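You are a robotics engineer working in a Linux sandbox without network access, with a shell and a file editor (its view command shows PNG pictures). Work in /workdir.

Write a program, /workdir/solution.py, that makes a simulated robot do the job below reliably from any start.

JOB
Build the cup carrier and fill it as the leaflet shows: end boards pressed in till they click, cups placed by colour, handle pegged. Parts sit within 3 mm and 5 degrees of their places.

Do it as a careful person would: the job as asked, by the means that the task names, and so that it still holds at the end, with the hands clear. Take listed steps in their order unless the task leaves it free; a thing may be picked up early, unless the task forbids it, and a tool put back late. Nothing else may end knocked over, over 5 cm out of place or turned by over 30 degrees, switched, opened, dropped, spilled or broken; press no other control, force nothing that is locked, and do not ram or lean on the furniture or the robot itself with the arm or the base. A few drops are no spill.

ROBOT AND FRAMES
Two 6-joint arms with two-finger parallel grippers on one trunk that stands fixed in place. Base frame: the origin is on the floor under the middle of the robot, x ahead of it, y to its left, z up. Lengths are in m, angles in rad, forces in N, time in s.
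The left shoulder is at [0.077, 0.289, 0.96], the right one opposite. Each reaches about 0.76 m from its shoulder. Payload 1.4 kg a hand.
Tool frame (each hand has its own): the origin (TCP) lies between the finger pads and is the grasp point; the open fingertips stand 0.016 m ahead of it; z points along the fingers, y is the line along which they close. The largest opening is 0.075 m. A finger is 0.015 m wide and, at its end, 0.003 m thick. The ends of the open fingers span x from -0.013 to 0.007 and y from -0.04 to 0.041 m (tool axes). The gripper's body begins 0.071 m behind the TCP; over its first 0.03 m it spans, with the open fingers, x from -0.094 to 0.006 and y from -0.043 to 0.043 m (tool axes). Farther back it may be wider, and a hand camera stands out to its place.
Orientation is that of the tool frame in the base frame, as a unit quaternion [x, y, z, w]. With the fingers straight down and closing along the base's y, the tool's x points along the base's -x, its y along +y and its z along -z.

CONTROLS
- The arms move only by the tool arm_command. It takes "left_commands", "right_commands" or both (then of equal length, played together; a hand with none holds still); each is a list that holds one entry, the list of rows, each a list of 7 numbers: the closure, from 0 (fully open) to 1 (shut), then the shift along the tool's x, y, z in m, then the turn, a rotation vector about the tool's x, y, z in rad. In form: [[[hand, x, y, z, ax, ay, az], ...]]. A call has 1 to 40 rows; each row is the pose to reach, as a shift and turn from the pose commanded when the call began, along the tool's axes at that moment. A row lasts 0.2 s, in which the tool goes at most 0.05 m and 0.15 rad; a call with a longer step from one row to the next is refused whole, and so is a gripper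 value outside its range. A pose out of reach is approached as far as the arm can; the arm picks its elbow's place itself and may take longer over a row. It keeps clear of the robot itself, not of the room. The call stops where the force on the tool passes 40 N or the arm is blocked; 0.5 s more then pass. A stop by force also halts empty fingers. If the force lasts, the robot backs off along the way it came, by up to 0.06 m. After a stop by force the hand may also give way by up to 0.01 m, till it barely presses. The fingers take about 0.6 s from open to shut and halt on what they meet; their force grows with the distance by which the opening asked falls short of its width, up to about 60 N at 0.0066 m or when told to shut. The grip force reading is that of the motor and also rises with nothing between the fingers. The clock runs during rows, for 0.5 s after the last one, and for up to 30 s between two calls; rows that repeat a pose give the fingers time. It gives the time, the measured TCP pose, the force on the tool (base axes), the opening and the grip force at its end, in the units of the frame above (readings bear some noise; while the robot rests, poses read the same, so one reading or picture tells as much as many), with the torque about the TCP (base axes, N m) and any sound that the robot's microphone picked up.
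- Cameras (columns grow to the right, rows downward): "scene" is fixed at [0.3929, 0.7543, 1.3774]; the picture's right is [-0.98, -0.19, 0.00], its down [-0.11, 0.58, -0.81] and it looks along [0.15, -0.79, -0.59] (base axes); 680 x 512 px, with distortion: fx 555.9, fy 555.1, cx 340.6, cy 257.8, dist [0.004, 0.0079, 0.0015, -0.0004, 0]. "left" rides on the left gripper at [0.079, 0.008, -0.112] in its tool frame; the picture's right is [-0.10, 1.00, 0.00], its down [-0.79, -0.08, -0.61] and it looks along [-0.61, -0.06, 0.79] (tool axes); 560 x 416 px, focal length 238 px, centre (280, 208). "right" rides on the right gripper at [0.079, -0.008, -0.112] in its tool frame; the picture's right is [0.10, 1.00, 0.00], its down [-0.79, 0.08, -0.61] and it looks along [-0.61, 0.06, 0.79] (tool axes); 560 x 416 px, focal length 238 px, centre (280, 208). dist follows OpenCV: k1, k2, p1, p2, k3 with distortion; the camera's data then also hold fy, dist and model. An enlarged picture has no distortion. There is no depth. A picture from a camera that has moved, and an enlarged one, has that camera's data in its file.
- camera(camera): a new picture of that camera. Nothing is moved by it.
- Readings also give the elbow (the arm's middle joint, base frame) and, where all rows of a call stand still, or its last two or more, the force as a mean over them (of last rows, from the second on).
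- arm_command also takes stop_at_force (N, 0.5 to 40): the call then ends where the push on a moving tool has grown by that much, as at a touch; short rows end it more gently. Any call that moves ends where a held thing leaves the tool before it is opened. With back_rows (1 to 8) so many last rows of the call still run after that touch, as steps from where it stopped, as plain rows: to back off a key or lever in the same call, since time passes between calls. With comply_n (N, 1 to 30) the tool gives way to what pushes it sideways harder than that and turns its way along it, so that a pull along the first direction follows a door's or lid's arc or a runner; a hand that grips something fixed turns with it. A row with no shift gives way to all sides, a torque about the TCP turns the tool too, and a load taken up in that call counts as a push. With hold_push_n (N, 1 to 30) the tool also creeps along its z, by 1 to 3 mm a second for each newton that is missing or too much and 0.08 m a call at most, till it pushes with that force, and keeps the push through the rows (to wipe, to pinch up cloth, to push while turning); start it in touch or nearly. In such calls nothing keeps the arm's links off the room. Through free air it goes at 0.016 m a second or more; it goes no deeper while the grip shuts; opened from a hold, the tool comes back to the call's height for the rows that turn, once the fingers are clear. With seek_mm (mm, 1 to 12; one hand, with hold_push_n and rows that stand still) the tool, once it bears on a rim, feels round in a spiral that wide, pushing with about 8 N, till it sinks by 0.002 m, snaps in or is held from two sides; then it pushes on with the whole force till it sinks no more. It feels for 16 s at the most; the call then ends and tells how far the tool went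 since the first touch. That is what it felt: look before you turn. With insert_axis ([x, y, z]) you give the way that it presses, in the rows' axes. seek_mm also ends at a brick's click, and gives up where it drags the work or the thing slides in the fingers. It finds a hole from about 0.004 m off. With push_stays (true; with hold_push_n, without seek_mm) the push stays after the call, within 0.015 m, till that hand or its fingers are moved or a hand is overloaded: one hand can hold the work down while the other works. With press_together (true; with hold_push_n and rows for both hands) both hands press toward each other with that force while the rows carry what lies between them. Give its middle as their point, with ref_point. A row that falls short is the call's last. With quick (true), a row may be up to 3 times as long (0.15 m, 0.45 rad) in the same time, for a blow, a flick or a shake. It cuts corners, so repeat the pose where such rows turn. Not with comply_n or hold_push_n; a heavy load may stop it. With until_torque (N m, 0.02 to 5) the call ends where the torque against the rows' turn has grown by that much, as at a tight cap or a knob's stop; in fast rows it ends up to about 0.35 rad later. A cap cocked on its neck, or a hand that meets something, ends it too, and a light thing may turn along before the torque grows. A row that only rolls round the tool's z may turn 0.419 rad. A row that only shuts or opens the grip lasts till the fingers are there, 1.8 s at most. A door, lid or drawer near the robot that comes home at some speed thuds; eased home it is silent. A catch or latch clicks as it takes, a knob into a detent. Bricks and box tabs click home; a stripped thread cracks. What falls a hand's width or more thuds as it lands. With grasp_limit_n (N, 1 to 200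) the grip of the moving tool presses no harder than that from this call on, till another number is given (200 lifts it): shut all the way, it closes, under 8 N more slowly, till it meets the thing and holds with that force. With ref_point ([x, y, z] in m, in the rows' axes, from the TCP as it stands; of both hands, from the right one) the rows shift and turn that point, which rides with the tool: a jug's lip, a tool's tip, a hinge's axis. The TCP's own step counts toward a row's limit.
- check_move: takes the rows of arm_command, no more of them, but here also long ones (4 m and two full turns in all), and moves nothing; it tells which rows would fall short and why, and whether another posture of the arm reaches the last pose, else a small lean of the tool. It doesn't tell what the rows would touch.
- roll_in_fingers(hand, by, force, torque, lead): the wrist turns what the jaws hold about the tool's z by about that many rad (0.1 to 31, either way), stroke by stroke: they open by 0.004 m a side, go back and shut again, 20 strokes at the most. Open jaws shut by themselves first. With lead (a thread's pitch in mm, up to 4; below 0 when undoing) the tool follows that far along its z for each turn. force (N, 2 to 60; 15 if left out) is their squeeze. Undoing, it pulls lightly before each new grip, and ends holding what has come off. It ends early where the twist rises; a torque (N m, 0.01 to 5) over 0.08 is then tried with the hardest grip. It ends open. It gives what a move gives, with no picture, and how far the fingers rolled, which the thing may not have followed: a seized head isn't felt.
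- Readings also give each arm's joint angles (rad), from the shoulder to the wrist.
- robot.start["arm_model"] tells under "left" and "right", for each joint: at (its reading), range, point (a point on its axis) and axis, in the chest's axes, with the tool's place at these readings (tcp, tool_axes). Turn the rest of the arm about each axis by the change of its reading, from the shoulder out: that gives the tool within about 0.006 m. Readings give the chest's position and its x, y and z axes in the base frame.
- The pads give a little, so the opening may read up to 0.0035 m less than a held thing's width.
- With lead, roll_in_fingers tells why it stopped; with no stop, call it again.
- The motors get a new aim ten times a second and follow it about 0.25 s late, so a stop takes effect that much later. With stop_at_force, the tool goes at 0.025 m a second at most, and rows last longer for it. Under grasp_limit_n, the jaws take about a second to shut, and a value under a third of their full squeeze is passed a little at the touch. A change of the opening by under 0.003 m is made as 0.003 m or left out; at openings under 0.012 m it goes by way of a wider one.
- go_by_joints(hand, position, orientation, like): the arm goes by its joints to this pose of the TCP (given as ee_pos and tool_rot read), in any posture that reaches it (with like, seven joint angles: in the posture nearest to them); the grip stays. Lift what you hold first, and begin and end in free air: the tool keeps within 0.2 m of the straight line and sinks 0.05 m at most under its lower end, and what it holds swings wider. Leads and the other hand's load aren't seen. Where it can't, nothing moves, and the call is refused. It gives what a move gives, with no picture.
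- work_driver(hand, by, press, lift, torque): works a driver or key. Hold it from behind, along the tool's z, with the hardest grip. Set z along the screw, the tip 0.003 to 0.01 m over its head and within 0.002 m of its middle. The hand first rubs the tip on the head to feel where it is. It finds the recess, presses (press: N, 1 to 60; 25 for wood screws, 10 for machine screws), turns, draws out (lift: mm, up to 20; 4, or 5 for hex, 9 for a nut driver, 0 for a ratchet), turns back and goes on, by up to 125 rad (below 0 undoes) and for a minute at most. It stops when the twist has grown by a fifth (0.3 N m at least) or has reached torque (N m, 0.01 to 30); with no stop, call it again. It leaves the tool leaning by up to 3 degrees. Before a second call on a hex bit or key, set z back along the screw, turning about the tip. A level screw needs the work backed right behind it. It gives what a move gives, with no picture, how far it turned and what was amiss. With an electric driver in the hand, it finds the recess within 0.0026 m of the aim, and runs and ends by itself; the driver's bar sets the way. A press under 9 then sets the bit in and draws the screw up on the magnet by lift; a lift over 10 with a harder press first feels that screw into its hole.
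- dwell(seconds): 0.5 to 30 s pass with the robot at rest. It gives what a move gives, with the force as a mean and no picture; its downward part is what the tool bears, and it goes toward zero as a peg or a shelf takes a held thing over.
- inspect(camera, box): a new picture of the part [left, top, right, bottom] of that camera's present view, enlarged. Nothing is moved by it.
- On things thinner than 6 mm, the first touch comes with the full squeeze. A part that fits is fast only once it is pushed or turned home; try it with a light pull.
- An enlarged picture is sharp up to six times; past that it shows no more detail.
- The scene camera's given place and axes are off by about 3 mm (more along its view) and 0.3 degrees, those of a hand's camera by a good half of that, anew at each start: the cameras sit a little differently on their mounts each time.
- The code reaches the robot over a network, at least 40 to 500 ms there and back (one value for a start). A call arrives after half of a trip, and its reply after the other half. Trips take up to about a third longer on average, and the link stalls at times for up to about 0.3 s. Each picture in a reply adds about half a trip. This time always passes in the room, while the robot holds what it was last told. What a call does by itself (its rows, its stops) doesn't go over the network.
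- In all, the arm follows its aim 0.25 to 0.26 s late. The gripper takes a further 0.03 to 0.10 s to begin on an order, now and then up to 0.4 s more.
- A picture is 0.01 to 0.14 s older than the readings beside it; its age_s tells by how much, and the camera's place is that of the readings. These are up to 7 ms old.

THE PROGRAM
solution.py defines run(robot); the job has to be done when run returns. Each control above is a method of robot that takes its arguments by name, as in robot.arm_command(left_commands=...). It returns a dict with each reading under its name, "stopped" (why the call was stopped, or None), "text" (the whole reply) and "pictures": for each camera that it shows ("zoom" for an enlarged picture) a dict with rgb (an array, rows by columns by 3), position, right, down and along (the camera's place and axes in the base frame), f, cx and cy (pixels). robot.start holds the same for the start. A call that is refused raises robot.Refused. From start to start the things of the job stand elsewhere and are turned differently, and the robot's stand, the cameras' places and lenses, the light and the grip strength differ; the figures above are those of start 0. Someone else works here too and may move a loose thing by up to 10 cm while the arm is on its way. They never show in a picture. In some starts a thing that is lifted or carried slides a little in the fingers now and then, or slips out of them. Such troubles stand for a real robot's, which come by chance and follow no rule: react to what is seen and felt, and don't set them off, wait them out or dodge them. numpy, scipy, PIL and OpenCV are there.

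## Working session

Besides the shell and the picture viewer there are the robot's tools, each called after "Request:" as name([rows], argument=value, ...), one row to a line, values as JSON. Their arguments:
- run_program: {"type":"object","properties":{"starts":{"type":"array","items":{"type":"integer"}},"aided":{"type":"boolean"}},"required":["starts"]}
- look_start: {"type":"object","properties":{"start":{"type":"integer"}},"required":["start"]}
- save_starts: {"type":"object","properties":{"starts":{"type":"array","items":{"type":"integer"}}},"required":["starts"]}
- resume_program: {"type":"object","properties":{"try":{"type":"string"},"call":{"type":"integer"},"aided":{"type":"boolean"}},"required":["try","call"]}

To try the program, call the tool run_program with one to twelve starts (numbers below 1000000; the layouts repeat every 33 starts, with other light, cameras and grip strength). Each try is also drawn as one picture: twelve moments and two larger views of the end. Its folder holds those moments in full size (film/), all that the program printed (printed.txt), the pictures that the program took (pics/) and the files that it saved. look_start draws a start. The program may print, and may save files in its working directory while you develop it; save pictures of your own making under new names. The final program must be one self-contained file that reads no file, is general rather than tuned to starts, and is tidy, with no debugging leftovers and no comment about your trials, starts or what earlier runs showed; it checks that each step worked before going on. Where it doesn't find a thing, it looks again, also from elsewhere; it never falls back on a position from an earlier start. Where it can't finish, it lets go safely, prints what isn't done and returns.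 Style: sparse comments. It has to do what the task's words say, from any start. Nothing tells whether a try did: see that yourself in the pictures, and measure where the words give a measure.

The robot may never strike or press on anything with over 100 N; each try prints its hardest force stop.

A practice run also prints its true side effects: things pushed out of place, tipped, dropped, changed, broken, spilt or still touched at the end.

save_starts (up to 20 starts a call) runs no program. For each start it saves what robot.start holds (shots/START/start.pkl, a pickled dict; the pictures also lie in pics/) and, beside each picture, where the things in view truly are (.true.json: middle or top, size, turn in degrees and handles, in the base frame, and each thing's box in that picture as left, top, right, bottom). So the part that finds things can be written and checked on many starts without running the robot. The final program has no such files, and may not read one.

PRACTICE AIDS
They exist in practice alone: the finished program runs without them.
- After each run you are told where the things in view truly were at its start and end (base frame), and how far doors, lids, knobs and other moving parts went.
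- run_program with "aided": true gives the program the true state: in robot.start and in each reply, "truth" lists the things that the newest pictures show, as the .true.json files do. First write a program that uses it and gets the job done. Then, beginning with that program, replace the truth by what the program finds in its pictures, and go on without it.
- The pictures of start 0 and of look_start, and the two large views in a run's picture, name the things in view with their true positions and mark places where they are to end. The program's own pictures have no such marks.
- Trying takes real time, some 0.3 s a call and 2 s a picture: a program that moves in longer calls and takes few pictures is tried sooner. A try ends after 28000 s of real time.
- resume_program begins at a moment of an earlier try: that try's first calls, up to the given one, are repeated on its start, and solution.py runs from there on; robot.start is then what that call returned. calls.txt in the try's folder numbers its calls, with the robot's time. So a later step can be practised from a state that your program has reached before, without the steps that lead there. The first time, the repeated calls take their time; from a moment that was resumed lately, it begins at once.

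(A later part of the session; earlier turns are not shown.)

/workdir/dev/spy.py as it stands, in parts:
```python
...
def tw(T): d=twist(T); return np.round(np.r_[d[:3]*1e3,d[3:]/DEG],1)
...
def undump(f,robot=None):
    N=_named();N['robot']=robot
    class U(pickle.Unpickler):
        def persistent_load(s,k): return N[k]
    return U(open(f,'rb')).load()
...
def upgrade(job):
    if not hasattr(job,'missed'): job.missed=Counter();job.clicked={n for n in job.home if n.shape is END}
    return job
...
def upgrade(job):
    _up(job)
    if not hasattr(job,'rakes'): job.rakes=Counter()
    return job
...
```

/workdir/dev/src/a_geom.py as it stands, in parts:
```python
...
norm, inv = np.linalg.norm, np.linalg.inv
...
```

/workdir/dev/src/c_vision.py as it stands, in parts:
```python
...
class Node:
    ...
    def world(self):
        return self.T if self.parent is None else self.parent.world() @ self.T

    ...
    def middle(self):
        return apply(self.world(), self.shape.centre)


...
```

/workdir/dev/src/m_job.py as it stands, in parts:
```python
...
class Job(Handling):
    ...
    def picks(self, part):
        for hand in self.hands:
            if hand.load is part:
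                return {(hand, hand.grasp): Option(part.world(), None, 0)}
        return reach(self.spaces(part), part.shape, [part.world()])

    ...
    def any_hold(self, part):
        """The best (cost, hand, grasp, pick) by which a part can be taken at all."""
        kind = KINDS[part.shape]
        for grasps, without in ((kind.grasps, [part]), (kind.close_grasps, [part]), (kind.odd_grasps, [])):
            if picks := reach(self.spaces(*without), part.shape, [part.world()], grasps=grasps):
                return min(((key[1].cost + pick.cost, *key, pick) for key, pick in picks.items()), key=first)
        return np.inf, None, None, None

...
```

```bash
cd /workdir/dev; cat src/m_job.py
```

```text
# ---------------------------------------------------------------- the job

DETOUR = 8
EASY, POOR = 4.5, 11


def unhandiness(places):
    """How badly the carrier stands for the steps to come: it is best near the robot, and crosswise."""
    x, y, askew = places[..., 0, 3], places[..., 1, 3], np.arcsin(np.minimum(abs(places[..., 0, 0]), 1))
    return 40 * np.maximum(x - 0.38, 0) + 20 * abs(y) + 5 * np.maximum(askew - 0.25, 0)


def hooks(bearing, side):
    """Poses, in the bar's axes, of shut fingers behind its end, and how poor a hold each of them has."""
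    hull = hull_at(0)
    for heading, lean, roll in itertools.product(range(-45, 46, 15), (10, 20, 30, 37, 43, 48, 53, 57), (0, -50, 50, -70, 70)):
        tool = hanging(0, 0, 0, bearing + heading, lean) @ turn(z=roll * DEG)
        X = apply(tool, hull)
        for bite, behind in ((0.013, 0.015), (0.007, 0.011)):
            tips = X[X[:, 2] < X[:, 2].min() + bite]
            if norm(tips[:, :2], axis=1).max() < 0.05:
                x, y, _ = tips[np.argmin(side * tips[:, 1])]
                yield (shift(-0.103 - x, side * behind - y, 0.008 - bite - X[:, 2].min()) @ tool,
                       8 * tool[1, 2] ** 2 + abs(roll) / 30 + 400 * (0.013 - bite))


def pushers(X, middle, way):
    """Poses of shut fingers just behind a part that has the points X, and how poorly each of them would push it."""
    lane = X[abs((X - middle) @ np.cross(EZ, way)) < 0.008]
    rear = lane[lane @ way < (lane @ way).min() + 0.012]
    hull, tools, costs = hull_at(0), [], []
    for heading, lean, roll in itertools.product(range(-120, 121, 20), (0, 15, 30, 45), range(-90, 91, 30)):
        tool = hanging(0, 0, 0, heading, lean) @ turn(z=roll * DEG)
        H = apply(tool, hull)
        tip = H[H[:, 2].argmin()]
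        for low in {rear[:, 2].min() + MM, max(rear[:, 2].min() + MM, rear[:, 2].max() - 0.008)}:
            front = max(H[H[:, 2] < tip[2] + rear[:, 2].max() - low] - tip, key=way.dot, default=np.zeros(3))
            spot = middle + way * ((rear - middle) @ way).min() - way * (0.01 + front @ way)
            tools.append(pose(np.r_[spot[:2], low] - tip) @ tool)
            costs.append(150 * norm(front[:2]) + 60 * (low - rear[:, 2].min()) + 2 * (1 - abs(tool[:3, 1] @ way)))
    return np.array(tools), np.array(costs)


class Job(Handling):
    def __init__(self, robot):
        super().__init__(robot)
        self.steps, self.lost, self.off, self.drags = [], [], {}, 0
        self.troubles, self.mends, self.rakes = Counter(), Counter(), Counter()

    def begin(self):
        base = Node('base', BASE)
        views = survey(self.hands, base) or survey(self.hands, base)
        if not views:
            raise Failed('the base was not found')
        self.base = loose('base', BASE, base.T)
        stock = Stock(views, self.base)
        self.things, self.stock, self.table = stock.things, stock.all, stock.table
        self.steps = [stock.plates[:3], stock.plates[3:5], stock.plates[5:], stock.cups, [stock.bar], stock.pegs]
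        self.cups, self.bar, self.pegs = stock.cups, stock.bar, stock.pegs

    def host(self, shape):
        return self.bar if shape is PEG else self.base

    def fitted(self, part):
        return part.chain()[-1] is self.base.parent

    def vacant(self, shape):
        taken = [n.world()[:3, 3] for n in self.family(self.base) if n.shape is shape]
        host = self.host(shape)
        frame = host.world() if self.fitted(host) else self.base.world() @ PLACES[BAR][0]
        return [T for T in frame @ np.array(PLACES[shape]) if all(norm(T[:3, 3] - p) > 0.015 for p in taken)]

    def picks(self, part):
        for hand in self.hands:
            if hand.load is part:
                return {(hand, hand.grasp): Option(part.world(), None, 0)}
        return reach(self.spaces(part), part.shape, [part.world()])

    def puts(self, part):
        return reach(self.spaces(part), part.shape, self.vacant(part.shape), True)

    def prospects(self, places, parts, picks):
        """For each place of the carrier, what it would cost to fill each seat of these parts."""
        to_base, costs = inv(self.base.world()), []
        around = tree_of(*(apply(to_base, n.dots()) for n in self.family(self.base)))
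        for shape in dict.fromkeys(part.shape for part in parts):
            keys = [(hand, grasp) for hand in self.hands for grasp in KINDS[shape].grasps if grasp.fitting]
            partners = {key: DETOUR for key in keys if shape in RESTS}
            for part, key in itertools.product(parts, keys):
                if part.shape is shape and key in picks[part]:
                    partners[key] = min(partners.get(key, np.inf), picks[part][key].cost)
            costs += [outlook(places, shape, to_base @ T, partners, around) for T in self.vacant(shape)]
        return np.minimum(costs, 30)

    def plan_drag(self, parts, picks):
        """A way to slide the carrier to where the parts go in more easily, if that is worth it."""
        carrier, start, next_up = self.family(self.base), self.base.parent.T, parts
        filled, ahead = any(n in carrier for n in self.cups), parts[0].shape in (LONG, CROSS, END)
        if parts[0] in self.cups and not filled:
            parts = parts + [n for n in (self.bar, *self.pegs) if n in self.things]
            picks = {**picks, **{n: self.picks(n) for n in parts if n not in picks}}

        def hindrance():
            return 20 * (not self.puts(parts[0])) + 20 * (not any(map(self.picks, next_up)))

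        def rate(places):
            return self.prospects(places, parts, picks).sum(0) + ahead * unhandiness(places)

        costs = self.prospects(start[None], parts, picks)[:, 0]
        now = costs.sum() + hindrance()
        easy = costs.max() < 14 and now < EASY * len(parts) and ahead * unhandiness(start) < 4
        if easy or filled and now < costs.sum() + 1 and costs.max() < 20:
            return None
        return self.best_drag(rate, hindrance, now + ahead * unhandiness(start) - 2.5 - 0.15 * len(carrier))

    def plan_way(self, part, lane):
        """A way to slide the carrier clear of a part and of the points that an arm passes on its way there."""
        def rate(places):
            gaps = tree.query(np.einsum('pij,kj->pki', places[:, :3, :3], body) + places[:, None, :3, 3], 1, 0, 2, 0.03)[0]
            return unhandiness(places) + 1000 * np.maximum(0.025 - gaps.min(1), 0)

        start, tree = self.base.parent.T, tree_of(lane, part.dots())
        body = apply(inv(start), np.vstack([n.dots()[::17] for n in self.family(self.base)]))
        beside = norm(apply(inv(start), part.dots())[:, :2] / BASE.hi[:2], np.inf, axis=1).min() > 1.02
        return self.best_drag(rate, lambda: 0, rate(start[None])[0] - 1) if beside else None

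    def best_drag(self, rate, hindrance, limit):
        """The drag that costs least, if under the limit: by `rate` for a place, and `hindrance` once there."""
        carrier, foot = self.family(self.base), self.base.parent
        handles = [n for n in carrier if n.shape is END] or [n for n in carrier if n.shape is LONG]
        start, outline = foot.T, sparse(BASE.dots, 0.012)
        floor = Floor([n for n in self.things if n not in carrier], self.table)
        least = min(0.012, floor.room(start[None], outline)[0] - 2 * MM)
        yaws = yaw_of(start) + np.arange(-105, 106, 15) * DEG
        places = floor.places([[0.32, -0.12], [0.58, 0.13]], 0.02, yaws, outline, 0.014)
        if not handles or not len(places):
            return None
        moves = np.array([twist(inv(start) @ T) for T in places])
        costs = rate(places) + 4 * norm(moves[:, :2], axis=1) + 0.4 * abs(moves[:, 5])
        grips = [(handle, *key, pick) for handle in handles
                 for key, pick in reach(self.spaces(handle), handle.shape, [handle.world()]).items() if key[1].fitting]
        spaces, best = {hand: self.space(hand, carrier, False) for hand in self.hands}, (limit, None)
        for k in np.argsort(costs):
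            if costs[k] > best[0] - 0.5:
                break
            stations = np.array([between(start, places[k], s) for s in np.linspace(0, 1, 13)])
            if floor.room(stations, outline).min() < least:
                continue
            ways = []
            for handle, hand, grasp, pick in grips:
                tools = stations @ inv(start) @ pick.part @ grasp.T
                joints, cost = awkwardness(hand, np.vstack([tools, [shift(z=HOVER) @ tools[-1]]]))
                ways.append((costs[k] + 0.3 * (cost + pick.cost + grasp.cost), joints,
                             (handle, hand, grasp, pick, stations)))
            for cost, joints, plan in sorted(ways, key=first):
                if cost < best[0] and spaces[plan[1]].passes(joints[::3], hull_at(plan[2].width), 0.012):
                    foot.T = places[k]
                    best = min(best, (cost + hindrance(), plan), key=first)
                    foot.T = start
                    break
        spy('drag', round(limit, 1), round(best[0], 1), best[1] and (tw(start), tw(best[1][-1][-1]), best[1][0].name, best[1][1].name))  #DBG
        return best[1]

    def plan_relay(self, part, picks, puts, shunned=None):
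        """A spot on the table to which one grasp can bring the part and from which another can put it in."""
        if part.shape not in RESTS or not picks or not puts:
            return np.inf, None, None, None, None
        rest = RESTS[part.shape][0][0]
        yaws = np.arange(0, max(RESTS[part.shape][0][2], 1), 20) * DEG
        floor = Floor([n for n in self.things if n is not part], self.table)
        places = floor.places([[0.22, -0.52], [0.62, 0.53]], 0.03, yaws, sparse(apply(rest, part.shape.dots), 0.015), 0.025)
        costs = sum(outlook(places, part.shape, rest, {key: o.cost for key, o in ends.items()}) for ends in (picks, puts))
        costs = costs + 3 * norm(places[:, :2, 3] - part.middle()[:2], axis=1)
        if shunned:
            costs[tree_of(shunned.dots()).query(places[:, :3, 3])[0] < 0.17] = np.inf
        spaces, best, tried = self.spaces(part), (np.inf, None, None, None, None), []
        for k in np.argsort(costs):
            if costs[k] > best[0] - 1 or costs[k] == np.inf or len(tried) > 40:
                break
            if all(norm(places[k] - T) > 0.05 for T in tried):
                tried.append(places[k])
                there = reach(spaces, part.shape, [places[k] @ rest], only={*picks, *puts})
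                cost, *plan = pair(picks, there)
                best = min(best, (cost + pair(there, puts)[0], *plan), key=first)
        return best

    def plan_handover(self, giver):
        """A pose in which to hold a part out, and the grasp with which the other hand takes it there."""
        part, taker, puts = giver.load, self.other(giver), self.puts(giver.load)
        kind, hold = KINDS[part.shape], inv(part.world()) @ giver.tool.T
        random, backs = np.random.default_rng(self.troubles.total()), np.array([shift(z=-k * 0.04) for k in range(3)])
        poses = np.tile(np.eye(4), (30000, 1, 1))
        poses[:, :3, :3] = Rotation.from_quat(random.normal(size=(len(poses), 4))).as_matrix()
        poses[:, :3, 3] = random.uniform([0.3, -0.1, 0.88], [0.52, 0.1, 1.05], (len(poses), 3))
        poses = poses @ pose(-part.shape.centre)
        giving, costs = awkwardness(giver, poses[:, None] @ hold @ backs[:2])
        poses, giving, costs = (a[np.argsort(costs)[:2500]] for a in (poses, giving, costs))
        fingers, plans = tree_of(apply(hold, hull_at(giver.grasp.wide))), []
        for grasp, spin in itertools.product(kind.grasps + kind.odd_grasps[2::16], kind.turns[::len(kind.turns) // 8 or 1]):
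            gap = min(nearest(fingers, apply(spin @ grasp.T @ back, hull_at(grasp.wide))) for back in backs[:2])
            if gap > 0.014:
                taking, total = awkwardness(taker, poses[:, None] @ spin @ grasp.T @ backs)
                total += costs + grasp.cost + tightness(gap - 0.008)
                total += puts[taker, grasp].cost if (taker, grasp) in puts else 2 * DETOUR + 3 * (not grasp.fitting)
                plans += [(total[k], giving[k], grasp, spin, taking[k]) for k in np.argsort(total)[:25]]
        near, clear = self.space(taker, [part], False), self.space(giver, shy=False)
        for cost, joints, grasp, spin, taking in sorted(plans, key=first)[:1500]:
            hull, load = hull_at(grasp.wide), np.vstack([hull_at(giver.grasp.wide), apply(inv(hold), part.shape.dots)])
            near.other, near.shyness = tree_of(*(n.dots() for n in giver.ghost(joints[0]))), 0
            if (cost < np.inf and near.apart(taking[-1], hull) > 0.029 and clear.gap(joints[0], load) > 0.025
                    and min(near.gap(q, hull) for q in taking) > 0.013):
                spy('handover', round(cost, 1), tw(grasp.T), joints[0], taking[0])  #DBG
                return joints[0], grasp, spin, taking[-1]
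        return None

    def plan_rake(self, bar):
        """A stroke of shut fingers that swings one end of a far bar toward the robot."""
        if bar is not self.bar or bar.world()[2, 2] < 0.999 or bar.middle()[2] > TABLE + 0.01:
            return None
        floor, outline = Floor([n for n in self.things if n is not bar], self.table), sparse(BAR.dots, 0.01)
        spaces, hull, best = self.spaces(bar), hull_at(0), (np.inf, None)
        for space, T, angle in itertools.product(spaces, alike(BAR, [bar.world()]), (15, 28, 42)):
            hand = space.hand
            shoulder = apply(inv(T), hand.limbs[0].T[:3, 3])
            side = -np.sign(shoulder[1])
            swings = [T @ shift(x=0.05) @ turn(z=side * a * DEG) @ shift(x=-0.05) for a in np.linspace(0, angle, 5)]
            if floor.room(np.array(swings[1:]), outline).min() < 0.006:
                continue
            after = min([12] + [o.cost + key[1].cost for key, o in reach(spaces, BAR, swings[-1:]).items()])
            after += 25 * norm(apply(swings[-1], [-0.1, 0, 0]) - hand.limbs[0].T[:3, 3])
            for tool, cost in hooks(math.atan2(-shoulder[1], -0.1 - shoulder[0]) / DEG, side):
                tools = [pose((S @ tool)[:3, 3], (T @ tool)[:3, :3]) for S in swings]
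                away = shift(*(side * 0.012 * swings[-1][:3, 1])) @ tools[-1]
                joints, strain = awkwardness(hand, np.array([shift(z=HOVER) @ tools[0], *tools, away, shift(z=HOVER) @ away]))
                if cost + strain + after < best[0] and min(space.gap(q, hull, 0) for q in joints) > 0.008:
                    best = cost + strain + after, (hand, joints, swings[-1])
        spy('rake', round(best[0], 1), best[1] and (tw(bar.world()), tw(best[1][2]), best[1][0].name, best[1][1][1]))  #DBG
        return best[1]

    def shift_carrier(self, plan):
        self.drags += 1
        self.drag(*plan)
        if any(map(self.fitted, self.cups)):
            self.touch_up()

    def put(self, hand, option, seat):
        self.make_room(hand, option.joints)
        fit_in(self, hand.load, hand, hand.grasp, seat)
< truncated lines 249-266 >
        tops = np.vstack([apply(n.world(), n.shape.dots[n.shape.facing[:, 2] > 0.9][::15])
                          for n in carrier if n.shape.hue != 'wood'])
        hands = [hand for hand in self.hands if self.watch(hand, tops, [self.other(hand).q])] or self.hands
        self.look([(hand, np.vstack([corners(n) for n in carrier])) for hand in hands], self.base)
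        self.off = {n: norm(misfit(n), axis=1).max() for n in carrier[1:]}
        spy('review', [(n.name, round(d / MM, 1)) for n, d in self.off.items()])  #DBG

    def mend(self, parts):
        """Sets right the first of the parts that a closer look finds off its place; tells whether there was one."""
        for part in parts:
            part = self.pegs[0] if part is self.bar and self.fitted(self.pegs[0]) else part
            self.mends[part] += 1
            if self.mends[part] <= 4 and self.set_right(part):
                return True
        return False

    def touch_up(self):
        self.review()
        while self.mend([n for n in self.off if self.off[n] > KINDS[n.shape].leeway + 0.2 * MM]):
            self.review()

    def count(self, trouble):
        """How often a trouble has come since the last part went in."""
        key = trouble, sum(map(len, self.left()))
        self.troubles[key] += 1
        if self.troubles[key] > 6:
            raise Failed(f'{trouble}, time and again')
        return self.troubles[key]

    def renew_hold(self, hand, anyhow=True):
        """Gets another grasp on a held part, by way of the table or of the other hand."""
        part = hand.load
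        goes = self.count(f'the {part.name} is held amiss')
        *_, option = self.plan_relay(part, self.picks(part), self.puts(part))
        if option:
            self.set_down(hand, option)
        elif goes != 4 and (plan := self.plan_handover(hand)):
            self.hand_over(hand, *plan)
        elif anyhow:
            self.put_aside(hand)
            raise Upset(f'the {part.name} had to be put aside', part)

    def any_hold(self, part):
        """The best (cost, hand, grasp, pick) by which a part can be taken at all."""
        kind = KINDS[part.shape]
        for grasps, without in ((kind.grasps, [part]), (kind.close_grasps, [part]), (kind.odd_grasps, [])):
            if picks := reach(self.spaces(*without), part.shape, [part.world()], grasps=grasps):
                return min(((key[1].cost + pick.cost, *key, pick) for key, pick in picks.items()), key=first)
        return np.inf, None, None, None

    def plan_push(self, part, way, far):
        """The best (cost, hand, joints) with which shut fingers push a part so far along a level way."""
        tools, costs = pushers(part.dots(), part.middle(), way)
        steps = [HOVER * EZ, *np.outer(np.linspace(0, far + 0.01, 5), way), far * way, far * way + HOVER * EZ]
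        plans, hull = [], hull_at(0)
        for space, shy in zip(self.spaces(part), self.spaces()):
            joints, strain = awkwardness(space.hand, np.array([pose(step) for step in steps]) @ tools[:, None])
            for k in np.argsort(costs + strain)[:min(60, np.isfinite(strain).sum())]:
                if min(shy.gap(q, hull, 0) for q in joints[k, :2]) > 0.006:
                    gap = min(space.gap(q, hull, 0) for q in joints[k])
                    plans.append((costs[k] + strain[k] + tightness(gap), space.hand, joints[k]))
        return min(plans, key=first, default=(np.inf, None, None))

    def plan_nudge(self, part, limit):
        """A push that takes a loose part to where the cost of taking it is under the limit."""
        others, X, foot = [n for n in self.things if n is not part], part.dots(), part.parent
        relief, tree, start, best = Relief(others), tree_of(*(n.dots() for n in others)), foot.T, (limit, None)
        for angle, far in itertools.product(range(0, 360, 45), (0.035, 0.07)):
            way = turn(z=yaw_of(part.world()) + angle * DEG)[:3, 0]
            moved = X + np.linspace(0, far, 8)[:, None, None] * way
            sunk, middle = (relief.under(moved) < -3 * MM).mean(1), (part.middle() + far * way)[:2]
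            if sunk.max() > sunk[0] + 0.015 or self.table.depth(middle) < 0.05:
                continue
            cost, hand, joints = self.plan_push(part, way, far)
            cost = 0.3 * cost + 15 * far + 30 * max(norm(abs(middle) - [0.06, 0.3]) - 0.5, 0)
            if cost < best[0]:
                foot.T = pose(far * way) @ start
                cost += min(self.any_hold(part)[0], 30 - 300 * np.minimum(tree.query(moved[-1])[0], 0.04).mean())
                spy('nudge', angle, far, round(cost, 1), hand.name)  #DBG
                best = min(best, (cost, (hand, joints, part.world())), key=first)
                foot.T = start
        return best[1]

    def blocker(self, part):
        """A peg, or else the carrier, that keeps a part from being taken or raked, and the points that the arm passes."""
        things, pegs = self.things, [n for n in self.pegs if n in self.things and not self.fitted(n) and n is not part]
        try:
            for node in sorted(pegs, key=lambda n: norm(n.middle() - part.middle())) + [self.base]:
                self.things = [n for n in self.things if n not in self.family(node)]
                cost, hand, _, pick = self.any_hold(part)
                if way := (hand, pick.joints) if cost < POOR else self.plan_rake(part):
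                    return node, np.vstack([n.dots() for q in way[1] for n in way[0].ghost(q)])
            return None, None
        finally:
            self.things = things

    def clear_way(self, part):
        """Moves what keeps the hands from a part; tells whether there was such a thing."""
        node, lane = self.blocker(part)
        if node is self.base and self.drags < 3 and (plan := self.plan_way(part, lane)):
            self.shift_carrier(plan)
            return True
        if node in self.pegs:
            self.count('a peg lies in the way')
            _, hand, grasp, pick, put = self.plan_relay(node, self.picks(node), self.puts(node), part)
            if hand:
                self.take(node, hand, grasp, pick)
                self.set_down(hand, put)
                return True
        return False

    def rake(self, part):
        """Tells whether a stroke was made; strokes that get the bar nowhere are given up for the time being."""
        stand = round(100 * norm(part.middle()[:2])), sum(map(len, self.left()))
        self.rakes[stand] += 1
        if plan := self.rakes[stand] < 5 and self.plan_rake(part):
            self.sweep(part, *plan)
        return bool(plan)

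    def fetch(self, parts):
        """Where the parts lie badly, one is raked nearer, given room, pushed into the open or taken in any way at all."""
        holds = {part: self.any_hold(part) for part in parts}
        part = min(holds, key=lambda p: holds[p][0])
        cost, hand, grasp, pick = holds[part]
        spy('SALVAGE', part.name, cost, hand and (hand.name, tw(grasp.T), pick.gap, pick.cost))  #DBG
        if self.rake(part) or cost > POOR and self.clear_way(part):
            return
        cost += 4 * self.missed[part]
        if cost > POOR and self.family(part) == [part] and (plan := self.plan_nudge(part, cost)):
            self.count(f'the {part.name} lies badly')
            self.sweep(part, *plan)
        elif hand:
            self.take(part, hand, grasp, pick)
        else:
            raise Failed(f'the {part.name} is out of reach')

    def beyond_reach(self, part):
        keys = dict.fromkeys(itertools.product(self.hands, KINDS[part.shape].grasps), 0)
        return outlook(part.parent.T[None], part.shape, part.T, keys)[0] == np.inf

    def choose(self, picks, puts):
        """The part to go on with, the plan for it, and whether that leads straight to its seat."""
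        plans = {part: pair(picks[part], puts[part]) for part in picks}
        part = min(plans, key=lambda p: plans[p][0] + 5 * (p.shape.hue == 'white'))
        best = part, plans[part], True
        for p in picks if plans[part][0] > 11 else ():
            relay = self.plan_relay(p, picks[p], puts[p])
            if relay[0] + 1 < best[1][0]:
                best = p, relay, False
        return best

    def advance(self, parts):
        """Does the next thing that brings one of these parts nearer to its seat."""
        held = [hand.load for hand in self.hands if hand.load]
        if not any(part in self.things for part in parts):
            self.find_again(parts[0])
        parts = [part for part in parts if part in self.things]
        urgent = held or [part for part in parts if part in self.fallen]
        bar_is_loose = self.bar in self.things and self.family(self.bar) == [self.bar]
        if not urgent and bar_is_loose and self.beyond_reach(self.bar) and self.rake(self.bar):
            return None
        picks = {part: self.picks(part) for part in urgent or parts}
        if not any(picks.values()):
            return self.fetch(picks)
        if not urgent and self.drags < 4 and (plan := self.plan_drag(parts, picks)):
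            return self.shift_carrier(plan)
        puts = {part: self.puts(part) for part in picks}
        part, (cost, hand, grasp, pick, put), direct = self.choose(picks, puts)
        if hand is None or part not in parts:
            if held:
                return self.renew_hold(next(iter(picks[part]))[0])
            if not puts[part] and not urgent:
                raise Failed(f'the place of the {part.name} is out of reach')
            return self.fetch(picks)
        spy('PLAN', part.name, hand.name, direct, round(cost, 1), tw(grasp.T), pick.gap, put.gap, put.joints[0])  #DBG
        host = self.host(part.shape)
        seat = seated(inv(host.world()) @ put.part, host, KINDS[part.shape].play)
        if not held:
            self.take(part, hand, grasp, pick)
        if direct:
            self.put(hand, put, seat)
            if part in self.cups and all(map(self.fitted, self.cups)):
                self.touch_up()
        else:
            self.set_down(hand, put)

    def recover(self, upset):
        """Notes what is lost; where the same trouble keeps coming, the hands make a fresh start."""
        goes = self.count(str(upset))
        if upset.lost and goes >= upset.patience:
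            self.lost.append(upset.lost)
        for hand in self.hands:
            if hand.load in self.lost:
                self.empty(hand)
            elif goes > 1 and not hand.load:
                self.park(hand)
        for hand in self.hands:
            if hand.load and goes in (2, 4) and not self.lost and not isinstance(upset, Slid):
                self.renew_hold(hand, goes > 2)

    def left(self):
        return [[part for part in step if not self.fitted(part)] for step in self.steps]

    def proceed(self):
        """Does one more thing; tells whether that was the last."""
        while self.lost:
            self.find_again(self.lost[0])
            self.lost = [n for n in self.lost if n is not self.lost[0]]
        proud = [n for n in self.family(self.base)[1:] if -(misfit(n) @ KINDS[n.shape].way).mean() > 2.5 * MM]
        if not any(hand.load for hand in self.hands) and self.mend(proud):
            return False
        if parts := next(filter(None, self.left()), None):
            self.advance(parts)
        else:
            self.touch_up()
        return not parts

    def work(self):
        upset = None
        for _ in range(130):
            checkpoint(self)  #DBG
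            try:
                if upset:
                    upset, last = None, upset
                    self.recover(last)
                if self.proceed():
                    return
            except Upset as trouble:
                print(trouble)
                spy('UPSET', trouble)  #DBG
                upset = trouble
        raise Failed('it takes too many goes')

    def put_aside(self, hand):
        """Lays what a hand still holds on a free spot of the table, as low as it can, and lets go."""
        others = [n for n in self.things if n is not hand.load]
        floor, space, plans = Floor(others, self.table), self.space(hand, shy=False), []
        X, hull = apply(inv(hand.tool.T), hand.load.dots()), hull_at(hand.grasp.wide)
        tilts = [hanging(0, 0, 0, heading, lean) @ turn(z=roll * DEG) for heading, lean, roll
                 in itertools.product(range(-90, 91, 30), (0, 25, 50, 70), range(-90, 91, 45))]
        for bonus, tilt in [(5, pose(r=hand.tool.T[:3, :3]))] + [(0, tilt) for tilt in tilts]:
            low, outline = min(apply(tilt, X)[:, 2].min(), apply(tilt, hull)[:, 2].min() - 6 * MM), sparse(apply(tilt, X), 0.02)
            places = floor.places([[0.25, -0.5], [0.6, 0.5]], 0.04, [0], outline, 0.025)
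            tools = places @ shift(z=-low) @ tilt
            joints, cost = awkwardness(hand, np.stack([tools, shift(z=HOVER) @ tools], 1))
            cost += 100 * (apply(tilt, X)[:, 2].mean() - low) - 80 * floor.room(places, outline) - bonus
            plans += [(cost[k], joints[k], tools[k]) for k in np.argsort(cost)[:3] if cost[k] < np.inf]
        with contextlib.suppress(Upset):
            self.park(self.other(hand))
        for _, joints, tool in sorted(plans, key=first)[:30]:
            if space.gap(joints[0], hull, 0) > 0.01 and self.try_travel(hand, joints[1]):
                break
        else:
            tool = shift(z=-Relief(others).under(apply(hand.tool.T, np.vstack([X, hull]))).min()) @ hand.tool.T
        hand.slide(tool, 0.2)
        self.empty(hand)

    def finish(self, reviewed):
        """Leaves the hands empty and clear, and says what isn't done."""
        for hand, tidy in itertools.product(self.hands, (self.put_aside, self.empty, self.park)):
            try:
                if hand.load or tidy == self.park:
                    tidy(hand)
            except (Failed, hand.robot.Refused) as trouble:
                print(trouble)
        missing = [part for parts in self.left() for part in parts]
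        faults = {'not put in': [part.name for part in missing] if self.steps else ['everything'],
                  'not clicked in': [n.name for n in self.things if n.shape is END and n not in (*self.clicked, *missing)],
                  'off its place': [f'{part.name} by {d / MM:.1f} mm' for part, d in self.off.items() if d > 3 * MM]}
        for fault, names in faults.items():
            if names:
                print(f'{fault}:', ', '.join(names))
        if not any(faults.values()):
            print('the carrier is built, filled and pegged' if reviewed else 'the last check is not done')

    def empty(self, hand):
        set_free(hand.load)
        self.let_go(hand, min(OPEN, hand.grasp.width + 0.02))


def run(robot):
    job = Job(robot)
    try:
        job.begin()
        job.work()
    except (Failed, robot.Refused) as trouble:
        print('giving up:', trouble)
        job.finish(False)
    else:
        job.finish(True)
```

```bash
cd /workdir/dev; cat src/j_grasps.py src/i_space.py; cat t88.py
```

```text
# ---------------------------------------------------------------- how each part is taken and put in

class Grasp:
    """The tool's pose on a part, its width there, and the openings for taking it and for leaving it in its seat."""

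    def __init__(self, T, width, cost, fitting=True, *, spare):
        self.T, self.width, self.cost, self.fitting = T, width * MM, cost, fitting
        self.wide, self.narrow = (width + np.array(spare)) * MM


class Kind:
    """How a part is handled; lengths are in mm.

    `pinches` (x, z, closing axis, width) are where it may be taken from any side, `turns` is its symmetry,
    `mouths` are the distances from home at which it meets an opening, `push` is the force that seats it,
    `play` how loosely it then sits and `leeway` how far off any of its corners may end."""

    def __init__(self, grasps, pinches, spare, squeeze, turns, mouths, push, play, leeway, way=-EZ):
        self.grasps = [Grasp(*grasp, spare=spare) for grasp in grasps]
        self.spare, self.squeeze = spare, squeeze
        self.turns = np.array([turn(z=2 * math.pi * k / turns) for k in range(turns)])
        self.mouths, self.push, self.way = np.array(mouths) * MM, push, way
        self.play, self.leeway = np.r_[np.array(play[:3]) * MM, np.array(play[3:]) * DEG], leeway * MM
        self.close_grasps = [Grasp(*grasp, spare=[spare[1]] * 2) for grasp in grasps]
        self.odd_grasps = [grasp for pinch in pinches for grasp in all_round(*pinch)]


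def all_round(x, z, axis, width):
    site = shift(x * MM, 0, z * MM) @ {'x': turn(z=math.pi / 2), 'y': np.eye(4), 'z': turn(x=math.pi / 2)}[axis]
    return [Grasp(site @ turn(y=angle * DEG) @ turn(z=roll) @ shift(z=(depth - 16) * MM), width,
                  6 / (1 + depth / 2) + abs(x) / 50, False, spare=(13, 13))
            for angle in range(0, 360, 18) for roll in (0, math.pi) for depth in (0, 2.2, 5, 9)]


def by_the_tips(x, low, lean, heading=0):
    """A grasp whose lower fingertip corner is at the height `low`, with the tips' middle at x along its heading."""
    T = hanging(0, 0, 0, 0, lean)
    tips = apply(T, [[6.5 * MM, 0, 16 * MM], [-5 * MM, 0, 16 * MM]])
    return turn(z=heading * DEG) @ shift(x * MM - tips[:, 0].mean(), 0, low * MM - tips[:, 2].min()) @ T


HOVER = 0.045
CUP = Kind([(by_the_tips(-3 + lean / 5, low, lean), 48.6, abs(lean - 12) / 20 + (low - 49) / 7)
            for low, leans in ((49, (0, 12, 25)), (56, (-12, 0, 12, 23, 34, 44))) for lean in leans]
           + [(by_the_tips(-3 + lean / 5, 50, lean), 48.6, lean / 20, False) for lean in (53, 62)],
           [(0, 22, 'y', 46), (0, 52, 'y', 48)], (18, 6), 25, 24, [42], 0, (2.5, 2.5, 0.5, 0.3, 0.3, 0), 1.7)
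KINDS = {
    LONG: Kind([(by_the_tips(x, low, lean), 6, abs(x) / 30 + abs(lean - 5) / 25 + (low - 21) / 5)
                for x, low in ((0, 21), (-62, 26), (0, 28), (58, 26)) for lean in (-15, 0, 10, 20, 32, 42)],
               [(x, z, 'y', 6) for x in (0, 62) for z in (14, 36)] + [(95, 14, 'y', 6)]
               + [(x, 25, 'z', 50) for x in (0, 48, 77)],
               (18, 14), 200, 2, [8], 5, (0.8, 0.5, 0.7, 3, 0.4, 0.3), 2.8),
    CROSS: Kind([(by_the_tips(x - 6 + lean / 3 + (28 - low) / 2, low, lean), 8, 1 + abs(lean - 5) / 25 + (low - 21) / 4)
                 for x in (-31, 31) for low, leans in ((21, (-5, 5, 18)), (27, (-15, -5, 5, 18, 30, 42)))
                 for lean in leans]
                + [(by_the_tips(x, 22, lean), 8, 2, False) for x, lean in ((55, -10), (58, 0), (64, 15), (-55, 45))],
                [(31, 14, 'y', 8), (31, 28, 'y', 8), (62, 31, 'y', 8), (0, 31, 'y', 8)]
                + [(x, 21, 'z', 42) for x in (16, 48, 70)],
                (10, 10), 200, 2, [42, 21], 8, (0.8, 0.6, 0.8, 1.5, 0.5, 0.5), 2.5),
    END: Kind([(by_the_tips(-4 + lean / 3, low, lean), 8, abs(lean - 5) / 20 + 0.3 * (low < 90))
               for low in (72, 96) for lean in (-15, -7, 0, 8, 16, 26)]
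              + [(by_the_tips(-3 + lean / 4, 103, lean, 90), 37, 1.5 + abs(lean - 15) / 20)
                 for lean in (-10, 0, 10, 20, 30, 40)],
              [(31, 16, 'y', 8), (60, 40, 'y', 8), (25, 62, 'y', 8), (0, 100, 'y', 8), (0, 112, 'x', 37)],
              (13, 13), 200, 2, [42, 21, 8], 32, (0.5, 0.5, 0.7, 0.6, 0.3, 0.3), 3),
    BAR: Kind([(by_the_tips(-109 + lean / 30, -5.5, lean), 14, abs(lean - 35) / 15) for lean in (35, 42)]
              + [(by_the_tips(108, -5.5, lean, 180), 14, abs(lean) / 15) for lean in (-20, -10, 0, 10)]
              + [(by_the_tips(x, -5.5, lean), 14, abs(x) / 50 + lean / 30, False)
                 for x in (-100, -50, 0) for lean in (0, 15, 30, 42)],
              [(x, 0, axis, width) for x in (0, 50, 92) for axis, width in (('y', 14), ('z', 16))],
              (22, 12), 200, 2, [219, 180, 33], 0, (4, 0.6, 0.7, 1.5, 0.3, 0.3), 2, EX),
    PEG: Kind([(hanging(0, 0, 19 * MM, 0, lean) @ shift(x=0.5 * MM, z=-11.5 * MM), 13.6, abs(lean) / 60)
               for lean in (-120, -105, -90, -72, -58, -48, -20, 0, 20, 40, 48, 58, 68, 78, 90, 105, 120)]
              + [(hanging(0, 0, 6 * MM, 0, lean) @ shift(z=-11.5 * MM), 13.6, 2, False) for lean in (90, -90, 120)]
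              + [(hanging(0, 0, 0.5 * MM, -side * slant, 90) @ turn(z=side * math.pi / 2) @ shift(-2 * MM, 0, -12 * MM),
                  49, 3.5, False) for slant in (0, 30, 42) for side in (1, -1)],
              [(0, 12, 'y', 13.6)], (13, 8), 40, 24, [24], 0, (0.5, 0.5, 3, 1, 1, 0), 2),
    **{shape: CUP for shape in CUPS.values()}}

# The leaflet: where the parts go on the base, and the pegs on the bar.
PLACES = {
    LONG: [shift(0, y * MM, 6 * MM) for y in (-PITCH, 0, PITCH)],
    CROSS: [flat(x * MM, 0, math.pi / 2, 14 * MM) for x in (-31, 31)],
    END: [flat(x * MM, 0, math.pi / 2, 6 * MM) for x in (-93, 93)],
    **{CUPS[hue]: [shift(x * MM, 31 * MM, 14 * MM), shift(-x * MM, -31 * MM, 14 * MM)]
       for hue, x in (('blue', -PITCH), ('green', PITCH), ('white', 0))},
    BAR: [shift(z=(6 + HOLE_Z) * MM)],
    PEG: [shift(x * MM, 0, 8 * MM) for x in (-PEG_X, PEG_X)]}


class Option:
    """One way to be at a part: its pose as the grasp takes it, and the joint angles along the stroke that leads there."""

    def __init__(self, part, joints, cost):
        self.part, self.joints, self.cost, self.gap = part, joints, cost, None


def alike(shape, poses):
    """All the poses that a part can't be told apart in; a lying peg is also taken a little from the side."""
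    turns = KINDS[shape].turns
    if shape is PEG and poses[0][2, 2] < 0.7:
        level = [T @ turn(z=math.atan2(T[2, 1], T[2, 0])) for T in poses]
        return np.array([T @ turn(z=(half + roll) * DEG) for T in level for half in (0, 180) for roll in (0, -12, 12)])
    return np.array([T @ R for T in poses for R in turns])


def way_up(tool):
    """The steepest way up along which the fingers come off what is between them."""
    return unit(EZ - tool[..., 2:3, 1] * tool[..., :3, 1] - 0.01 * tool[..., :3, 2] * abs(tool[..., 2:3, 1]))


def strokes(shape, poses, grasp, fitting):
    """The tool's poses on its way to each of the part's poses, from home backward."""
    kind = KINDS[shape]
    length = kind.mouths[0] + 0.02 if fitting else HOVER
    backs = length * (-poses[:, :3, :3] @ kind.way if fitting else way_up(poses @ grasp.T))
    tools = np.repeat((poses @ grasp.T)[:, None], int(length / 0.04) + 2, 1)
    tools[..., :3, 3] += np.linspace(0, 1, tools.shape[1])[:, None] * backs[:, None]
    return tools


def awkwardness(hand, tools):
    joints, margin = hand.joints_for(tools)
    margin, wrist = margin.min(-1), abs(joints[..., 4:] - [math.pi / 2, 0]).max(-2)
    return joints, np.where(margin > 0.06, 10 * np.maximum(0.3 - margin, 0) + wrist @ [0.8, 0.3], np.inf)


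def tightness(gap):
    return np.inf if gap < TIGHT else 0.025 / gap - 0.025 / FAR_OFF


def lowness(height):
    return np.inf if height < -MM else 0.6 * max(0, 2 - height / MM)


def reach(spaces, shape, poses, fitting=False, only=None, grasps=None):
    """For each (hand, grasp) that can get at a part in one of these poses, the best way of doing so."""
    poses, grasps, found = alike(shape, poses), grasps or KINDS[shape].grasps, {}
    for space, grasp in [(s, g) for s in spaces for g in dict.fromkeys(grasps + [s.hand.grasp] * bool(s.hand.load))]:
        if fitting > grasp.fitting or (only is not None and (space.hand, grasp) not in only):
            continue
        hull, shut = hull_at(grasp.narrow if fitting else grasp.wide), hull_at(grasp.width)
        choices = [Option(*o) for o in zip(poses, *awkwardness(space.hand, strokes(shape, poses, grasp, fitting)))]
        while (best := min(choices, key=lambda o: o.cost)).cost < np.inf and best.gap is None:
            best.cost += lowness(apply(best.part @ grasp.T, hull)[:, 2].min() - TABLE)
            best.gap = FAR_OFF
            for q, X in [(q, hull) for q in best.joints] + [(best.joints[0], shut)] * (grasp.fitting > fitting):
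                if best.cost < np.inf and best.gap > TIGHT:
                    best.gap = min(best.gap, space.gap(q, X, TABLE - 0.02))
            best.cost += tightness(best.gap)
        if best.cost < np.inf:
            found[space.hand, grasp] = best
    return found


def pair(picks, puts):
    """The best (cost, hand, grasp, pick, put) with one grasp for both."""
    plans = [(pick.cost + grasp.cost + puts[hand, grasp].cost, hand, grasp, pick, puts[hand, grasp])
             for (hand, grasp), pick in picks.items() if (hand, grasp) in puts]
    return min(plans, key=first, default=(np.inf, None, None, None, None))


def outlook(places, shape, T, partners, around=None):
    """For each of many places on the table, the least cost of getting at a part that is at T in its frame.

    `partners` gives the (hand, grasp) in question and what each costs elsewhere; `around` holds what is in the way."""
    fitting, best, fixed = around is not None, np.full(len(places), np.inf), {}
    for (hand, grasp), extra in partners.items():
        tools = strokes(shape, alike(shape, [T]), grasp, fitting)
        if grasp not in fixed:
            hulls = [apply(tool, hull_at(grasp.narrow if fitting else grasp.wide)) for tool in tools[:, 0]]
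            fixed[grasp] = np.array([tightness(nearest(around, X)) if fitting else lowness(X[:, 2].min())
                                     for X in hulls])
        clear = fixed[grasp] < np.inf
        if clear.any():
            costs = awkwardness(hand, places[:, None, None] @ tools[clear][:, [0, -1]])[1] + fixed[grasp][clear]
            best = np.minimum(best, costs.min(1) + grasp.cost + extra)
    return best


class Floor:
    """How much room the things and the table's edges leave at each spot of the table."""

    def __init__(self, things, table):
        self.table = table
        self.tree = tree_of(np.unique(np.round(np.vstack([n.dots() for n in things])[:, :2] / CELL), axis=0) * CELL)

    def room(self, places, outline):
        X = np.einsum('pij,kj->pki', places[:, :2, :3], outline) + places[:, None, :2, 3]
        edges = self.table.depth(X).min(1) + 0.008
        return np.minimum(self.tree.query(X, distance_upper_bound=0.08)[0].min(1), edges).clip(max=0.08)

    def places(self, ends, gap, yaws, outline, least):
        spots = itertools.product(*(np.arange(lo, hi, gap) for lo, hi in np.transpose(ends)), yaws)
        places = np.array([flat(*spot) for spot in spots])
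        return places[self.room(places, outline) > least]


def sparse(X, gap):
    return X[np.unique(np.round(X[:, :2] / gap), axis=0, return_index=True)[1]]
# ---------------------------------------------------------------- where a hand can go

FAR_OFF = 0.03
TIGHT = 3.5 * MM


class Space:
    """How far a hand, with what it carries, stays from the things, the table and the rest of the robot."""

    def __init__(self, hand, things, other=None):
        self.hand, self.shyness = hand, 0.035
        self.things = tree_of(*(n.dots() for n in things))
        self.other = other and tree_of(*(n.dots() for n in other.body))
        self.trunk = tree_of(TRUNK.dots)

    def arm(self, q):
        return np.vstack([apply(T, s.dots) for s, T in zip(LIMBS, self.hand.limbs_at(q))])

    def apart(self, q, hull):
        """How much farther from the other arm this one is than it has to be."""
        return min(nearest(self.other, apply(self.hand.pose_at(q), hull[::3]), self.shyness),
                   nearest(self.other, self.arm(q), max(self.shyness, 0.025)))

    def gap(self, q, hull, floor=TABLE):
        X, arm = apply(self.hand.pose_at(q), hull), self.arm(q)
        return min(X[:, 2].min() - floor, nearest(self.things, X), nearest(self.things, arm),
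                   nearest(self.trunk, np.vstack([X[::3], arm[-len(LIMBS[2].dots):]]), 0.014),
                   self.apart(q, hull) if self.other else FAR_OFF)

    def passes(self, path, hull, least):
        legs = [np.linspace(a, b, int(abs(b - a) @ [30, 30, 25, 18, 15, 8]) + 2) for a, b in zip(path, path[1:])]
        return all(self.gap(q, hull) >= least for q in sorted(np.vstack([path[0], *legs]), key=lambda q: q[1] * 977 % 1))


def tree_of(*clouds):
    return cKDTree(np.vstack(clouds), balanced_tree=False, compact_nodes=False)


def nearest(tree, X, margin=0.0):
    bound = FAR_OFF + margin
    for points in (X[::13], X):
        bound = min(bound, tree.query(points, distance_upper_bound=bound)[0].min())
    return bound - margin


def raised(hand, q, height):
    """Joint angles that take the tool straight up, or as nearly so as the wrist allows."""
    T = shift(z=height) @ hand.pose_at(q)
    outward = np.cross(unit((T[:3, 3] - hand.limbs_at(q)[0][:3, 3]) * [1, 1, 0]), EZ)
    tilts = [pose(T[:3, 3], pose(r=outward * a)[:3, :3] @ T[:3, :3]) for a in np.arange(0, 0.9, 0.03)]
    joints, margin = hand.joints_for(np.array(tilts))
    return joints[np.argmax(margin > 0.03)] if margin.max() > 0.03 else q


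def exits(hand, q):
    """Two columns of joint-space stations that lead off a pose: upward, and back along the fingers."""
    joints, margin = hand.joints_for(hand.pose_at(q) @ np.array([shift(z=-d) for d in (0.035, 0.07, 0.11)]))
    return [[q, *(raised(hand, q, h) for h in (0.035, 0.07, 0.11, 0.15, 0.2))],
            [q, *joints[np.minimum.accumulate(margin) > 0.03]]]


def route(space, start, goal, hull, margins=(0.025, 0.015, 0.008)):
    """A clear way as up to three legs of joint-space stations (off, across, on), or None."""
    random, gaps = np.random.default_rng(0), [space.gap(q, hull) for q in (start, goal)]
    ends = [exits(space.hand, q) for q in (start, goal)]
    for count, least in itertools.product((1, 2), margins):
        if space.passes([start, goal], hull, least if min(gaps) > least else 0.012):
            return [], [goal], []
        ups, downs = ([column[:k + 1] for column in columns[:count] for k, q in enumerate(column)
                       if space.gap(q, hull) >= least
                       and space.passes(column[:k + 1], hull, min(0.6 * gap, gap - 2 * MM, least))]
                      for columns, gap in zip(ends, gaps))
        pairs = sorted(itertools.product(ups, downs), key=lambda p: len(p[0]) + len(p[1]))
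        for k, (up, down) in enumerate(pairs + pairs[::-1][:3] * 12):
            via = (up[-1] + down[-1]) / 2 + (k >= len(pairs)) * random.normal([0, -0.3, 0, 0.1, 0, 0], 0.25)
            across = [np.clip(via, Q_LOW + [0.03, 0.03, 0.57, 0.03, 0.03, 0.03], Q_HIGH - 0.03), down[-1]]
            if space.passes([up[-1], *across], hull, least):
                return up[1:], across, down[-2::-1]
    return None
from off2 import *
J,_=undump(sys.argv[1]);upgrade(J);J.__class__=Dry;J.out='';t=time.time()
for h in J.hands: h.robot=None
try: J.work()
except Failed as e: J.out+=' FAILED '+str(e)
print(J.out,f'({time.time()-t:.0f}s)')
```

```bash
cd /workdir; rm -rf runs/034_start*/look* runs/034_start*/find* ; for d in runs/034_start*; do case $d in *87) ;; *) rm -rf $d/pics $d/ck*.pkl;; esac; done; du -sh runs; ls runs/035_start96 | grep -v "^look\|^ck\|^find" ; sed -n 249,266p dev/src/m_job.py; cd dev; cat off2.py; cat > t105.py <<'E'
from off2 import *
for ck in ('0721','0806'):
    J,_=undump(f'../runs/035_start96/ck{ck}.pkl');upgrade(J)
    print(ck)
    for n in J.things: print(n.name, tw(n.world()))
    for p in J.pegs:
        print(tw(p.world()), p.world()[:3,2].round(2), [ (norm((p.middle()-h.limbs[0].T[:3,3])[:2])).round(3) for h in J.hands], len(J.picks(p)), J.any_hold(p)[0])
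E
OMP_NUM_THREADS=1 python t105.py
```

```text
1.5G	runs
calls.txt
film
film.png
log.txt
moves.pkl
pics
printed.txt
solution.py
truth.pkl
        self.drags = 0

    def set_right(self, part):
        """Goes back to a part that seems not to be home in its seat; tells whether it had to be touched."""
        seat = part.parent
        goal = seat.parent.world() @ seat.seat
        options = reach(self.spaces(part), part.shape, [goal], True)
        if not options:
            return False
        hand, grasp = min(options, key=lambda k: k[1].cost + options[k].cost + 20 * (part.shape is PEG and slanting(k[1])))
        relabel(part, part.world() @ inv(goal) @ options[hand, grasp].part)
        self.make_room(hand, options[hand, grasp].joints)
        hand.open(grasp.narrow)
        return fit_in(self, part, hand, grasp, seat)

    def review(self):
        """Looks at the whole carrier with both hands, and notes how far each part is off its place."""
        carrier = self.family(self.base)
from off import *
VERB=len(sys.argv)>2
if not VERB: spy=lambda *a:None;import dbg;dbg.spy=spy
class Dry(Job):
    def go(s,hand,q):
        s.make_room(hand,[q]);p=s.way_to(hand,q)
        if p is None: s.park(s.other(hand));p=s.way_to(hand,q)
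        if p is None: s.out+='(noway)'
        hand.q=hand.goal=q;hand.refresh()
    def park(s,h): h.q=h.goal=backward(h.side,stance(h,PARKED))[0];h.refresh()
    def take(s,part,hand,grasp,pick):
        hand.width=grasp.wide;s.go(hand,pick.joints[-1]);s.c=pick.cost+grasp.cost;part.T=inv(part.parent.world())@hand.tool.T@inv(grasp.T);s.hold(part,hand,grasp);hand.width=grasp.width
    def touch_up(s): return {}
    def put(s,hand,o,seat):
        s.go(hand,o.joints[-1]);p=hand.load;host=s.host(p.shape);p.parent=seat;s.drags=0;p.T=np.eye(4);hand.load=None
        s.out+=f' {p.name}{hand.name[0]}{s.c+o.cost:.0f}'
    def set_down(s,hand,o):
        s.go(hand,o.joints[-1]);p=hand.load;rest=RESTS[p.shape][0][0]
        p.parent=Node('foot',T=flat(*o.part[:2,3],yaw_of(o.part) if p.shape is not PEG else math.atan2(*o.part[1::-1,2])),play=LOOSE);p.T=rest;hand.load=None
        s.out+=f' ~{p.name}{hand.name[0]}{s.c+o.cost:.0f}'
    def drag(s,handle,hand,grasp,pick,st):
        s.go(hand,pick.joints[-1]);hand.q=hand.joints_for(shift(z=HOVER)@st[-1]@inv(st[0])@pick.part@grasp.T)[0];hand.refresh()
        s.base.parent.T=st[-1];s.out+=f' [{st[-1][0,3]:.2f},{st[-1][1,3]:.2f},{wrap(yaw_of(st[-1])/DEG-90,180)+90:.0f}]'
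    def hand_over(s,giver,joints,grasp,spin,start):
        part,taker=giver.load,s.other(giver);s.park(taker);s.go(giver,joints);taker.width=grasp.wide
        if s.way_to(taker,start) is None: s.out+='(noway-taker)'
        taker.q=taker.goal=taker.joints_for(part.world()@spin@grasp.T)[0];taker.refresh();part.T=part.T@spin;s.hold(part,taker,grasp);taker.width=grasp.width
        giver.load=None;giver.width=giver.grasp.wide;giver.q=giver.joints_for(giver.tool.T@shift(z=-HOVER))[0];giver.refresh()
        if s.way_to(giver,backward(giver.side,stance(giver,PARKED))[0]) is None: s.out+='(noway-giver)'
        s.park(giver);s.out+=' HANDOVER'
    def sweep(s,bar,hand,joints,T):
        s.go(hand,joints[0]);hand.q=joints[-1];hand.refresh();bar.parent.T=T@inv(bar.T);s.out+=' RAKE'+hand.name[0]
def dry(n):
    H,S=world(n);J=Dry.__new__(Dry);J.hands=H;J.things=S.things;J.base=S.base;J.bar=S.bar
    E=pickle.load(open('env.pkl','rb'))[n];J.table=Area(E['bounds']);J.things.append(loose('leaflet',LEAFLET,E['leaflet']))
    if E['stand'] is not None: J.things.append(loose('stand',STAND,E['stand']))
    if os.path.exists(f'st{n}.pkl'):
        for p,T in zip(S.pegs,[T for k,T in pickle.load(open(f'st{n}.pkl','rb'))['T'] if k=='peg']): p.T=RESTS[PEG][int(T[2,2]>.5)][0];p.parent.T=T@inv(p.T)
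    J.rakes=Counter();J.clicked,J.fallen,J.lost,J.missed=set(),set(),[],Counter();J.cups,J.pegs,J.off,J.drags,J.troubles,J.mends=S.cups,S.pegs,{},0,Counter(),Counter();J.steps=[S.plates[:3],S.plates[3:5],S.plates[5:],S.cups,[S.bar],S.pegs];B=S.base.world()
    J.out=f'{n:2d} [{B[0,3]:.2f},{B[1,3]:.2f},{wrap(yaw_of(B)/DEG-90,180)+90:.0f}]';t=time.time()
    try: J.work()
    except Failed as e: J.out+=' FAILED '+str(e)
    print(J.out,f'({time.time()-t:.0f}s)',flush=True);return J
if __name__=='__main__':
    for n in eval(sys.argv[1]): dry(n)
0721
base [448.9  -3.1 730.    0.   -0.  105.5]
rack [524.  285.3 730.   -0.    0.  -33.4]
long slat [508.6  13.4 736.    0.    0.  -74.5]
long slat [389.2 -19.7 736.   -0.1  -0.  -74.4]
long slat [448.9  -3.  736.   -0.    0.  -74.5]
cross slat [440.6  26.7 744.    0.    0.1  15.5]
cross slat [457.1 -33.  744.    0.    0.   15.5]
end board [ 424.1   86.8  736.4    0.6   -0.6 -164.4]
end board [ 473.6  -92.7  736.1   -0.3    0.1 -164.6]
leaflet [752.9  15.  730.   -0.   -0.    2.1]
green cup [401.2  48.4 744.   -0.1   0.1  75.5]
green cup [495.7 -52.9 744.   -0.    0.   75.5]
blue cup [434.8 -71.5 744.3  -0.1  -0.1 105.5]
blue cup [461.7  64.2 744.1   0.    0.2 -74.5]
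white cup [418.7 -10.9 744.    0.   -0.   90.5]
white cup [479.5   5.5 743.8   0.1  -0.1  60.5]
handle bar [448.4  -2.4 857.3   1.6  -1.2 -74.3]
peg block [ 556.9 -427.8  730.    -0.    -0.    -1.5]
peg [ 559.6 -395.3  736.8   -8.7   89.7    8.7]
peg [ 519.4 -387.4  736.8  -17.7   88.7   17.7]
[ 559.6 -395.3  736.8   -8.7   89.7    8.7] [ 0.98  0.19 -0.  ] [np.float64(0.845), np.float64(0.491)] 0 inf
[ 519.4 -387.4  736.8  -17.7   88.7   17.7] [ 0.92  0.38 -0.  ] [np.float64(0.816), np.float64(0.45)] 3 7.080324413603617
0806
base [448.9  -6.  730.    0.   -0.  105.5]
rack [524.  285.3 730.   -0.    0.  -33.4]
long slat [508.9  10.9 736.1  -0.1   0.1 -74.6]
long slat [389.3 -22.5 736.   -0.    0.  -74.5]
long slat [448.7  -6.  736.    0.   -0.1 -74.4]
cross slat [440.4  23.8 743.9   0.   -0.   15.5]
cross slat [457.  -35.9 743.9   0.   -0.   15.5]
end board [ 424.2   83.8  736.2   -0.1   -0.1 -164.5]
end board [ 474.1  -96.   736.3    0.1   -0.2 -164.3]
leaflet [752.9  15.  730.   -0.   -0.    2.1]
green cup [401.2  45.5 744.   -0.1   0.1  75.5]
green cup [496.  -55.5 743.8   0.1   0.   75.5]
blue cup [435.4 -74.1 744.1   0.1   0.1 105.5]
blue cup [461.7  61.4 744.1   0.    0.2 -74.5]
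white cup [419.1 -14.3 744.3   0.    0.   90.5]
white cup [479.8   2.  744.    0.   -0.   60.5]
handle bar [448.6  -6.3 857.2   0.8  -0.8 -74.6]
peg block [ 554.1 -428.   730.    -0.    -0.    -0.9]
peg [ 556.1 -394.9  736.8   -9.8   89.6    9.8]
peg [ 476.7 -109.4  865.3   -0.1   -1.4   90.4]
[ 556.1 -394.9  736.8   -9.8   89.6    9.8] [ 0.98  0.22 -0.  ] [np.float64(0.838), np.float64(0.484)] 0 inf
[ 476.7 -109.4  865.3   -0.1   -1.4   90.4] [-0.02 -0.02  1.  ] [np.float64(0.569), np.float64(0.435)] 16 3.6378473530875772
```

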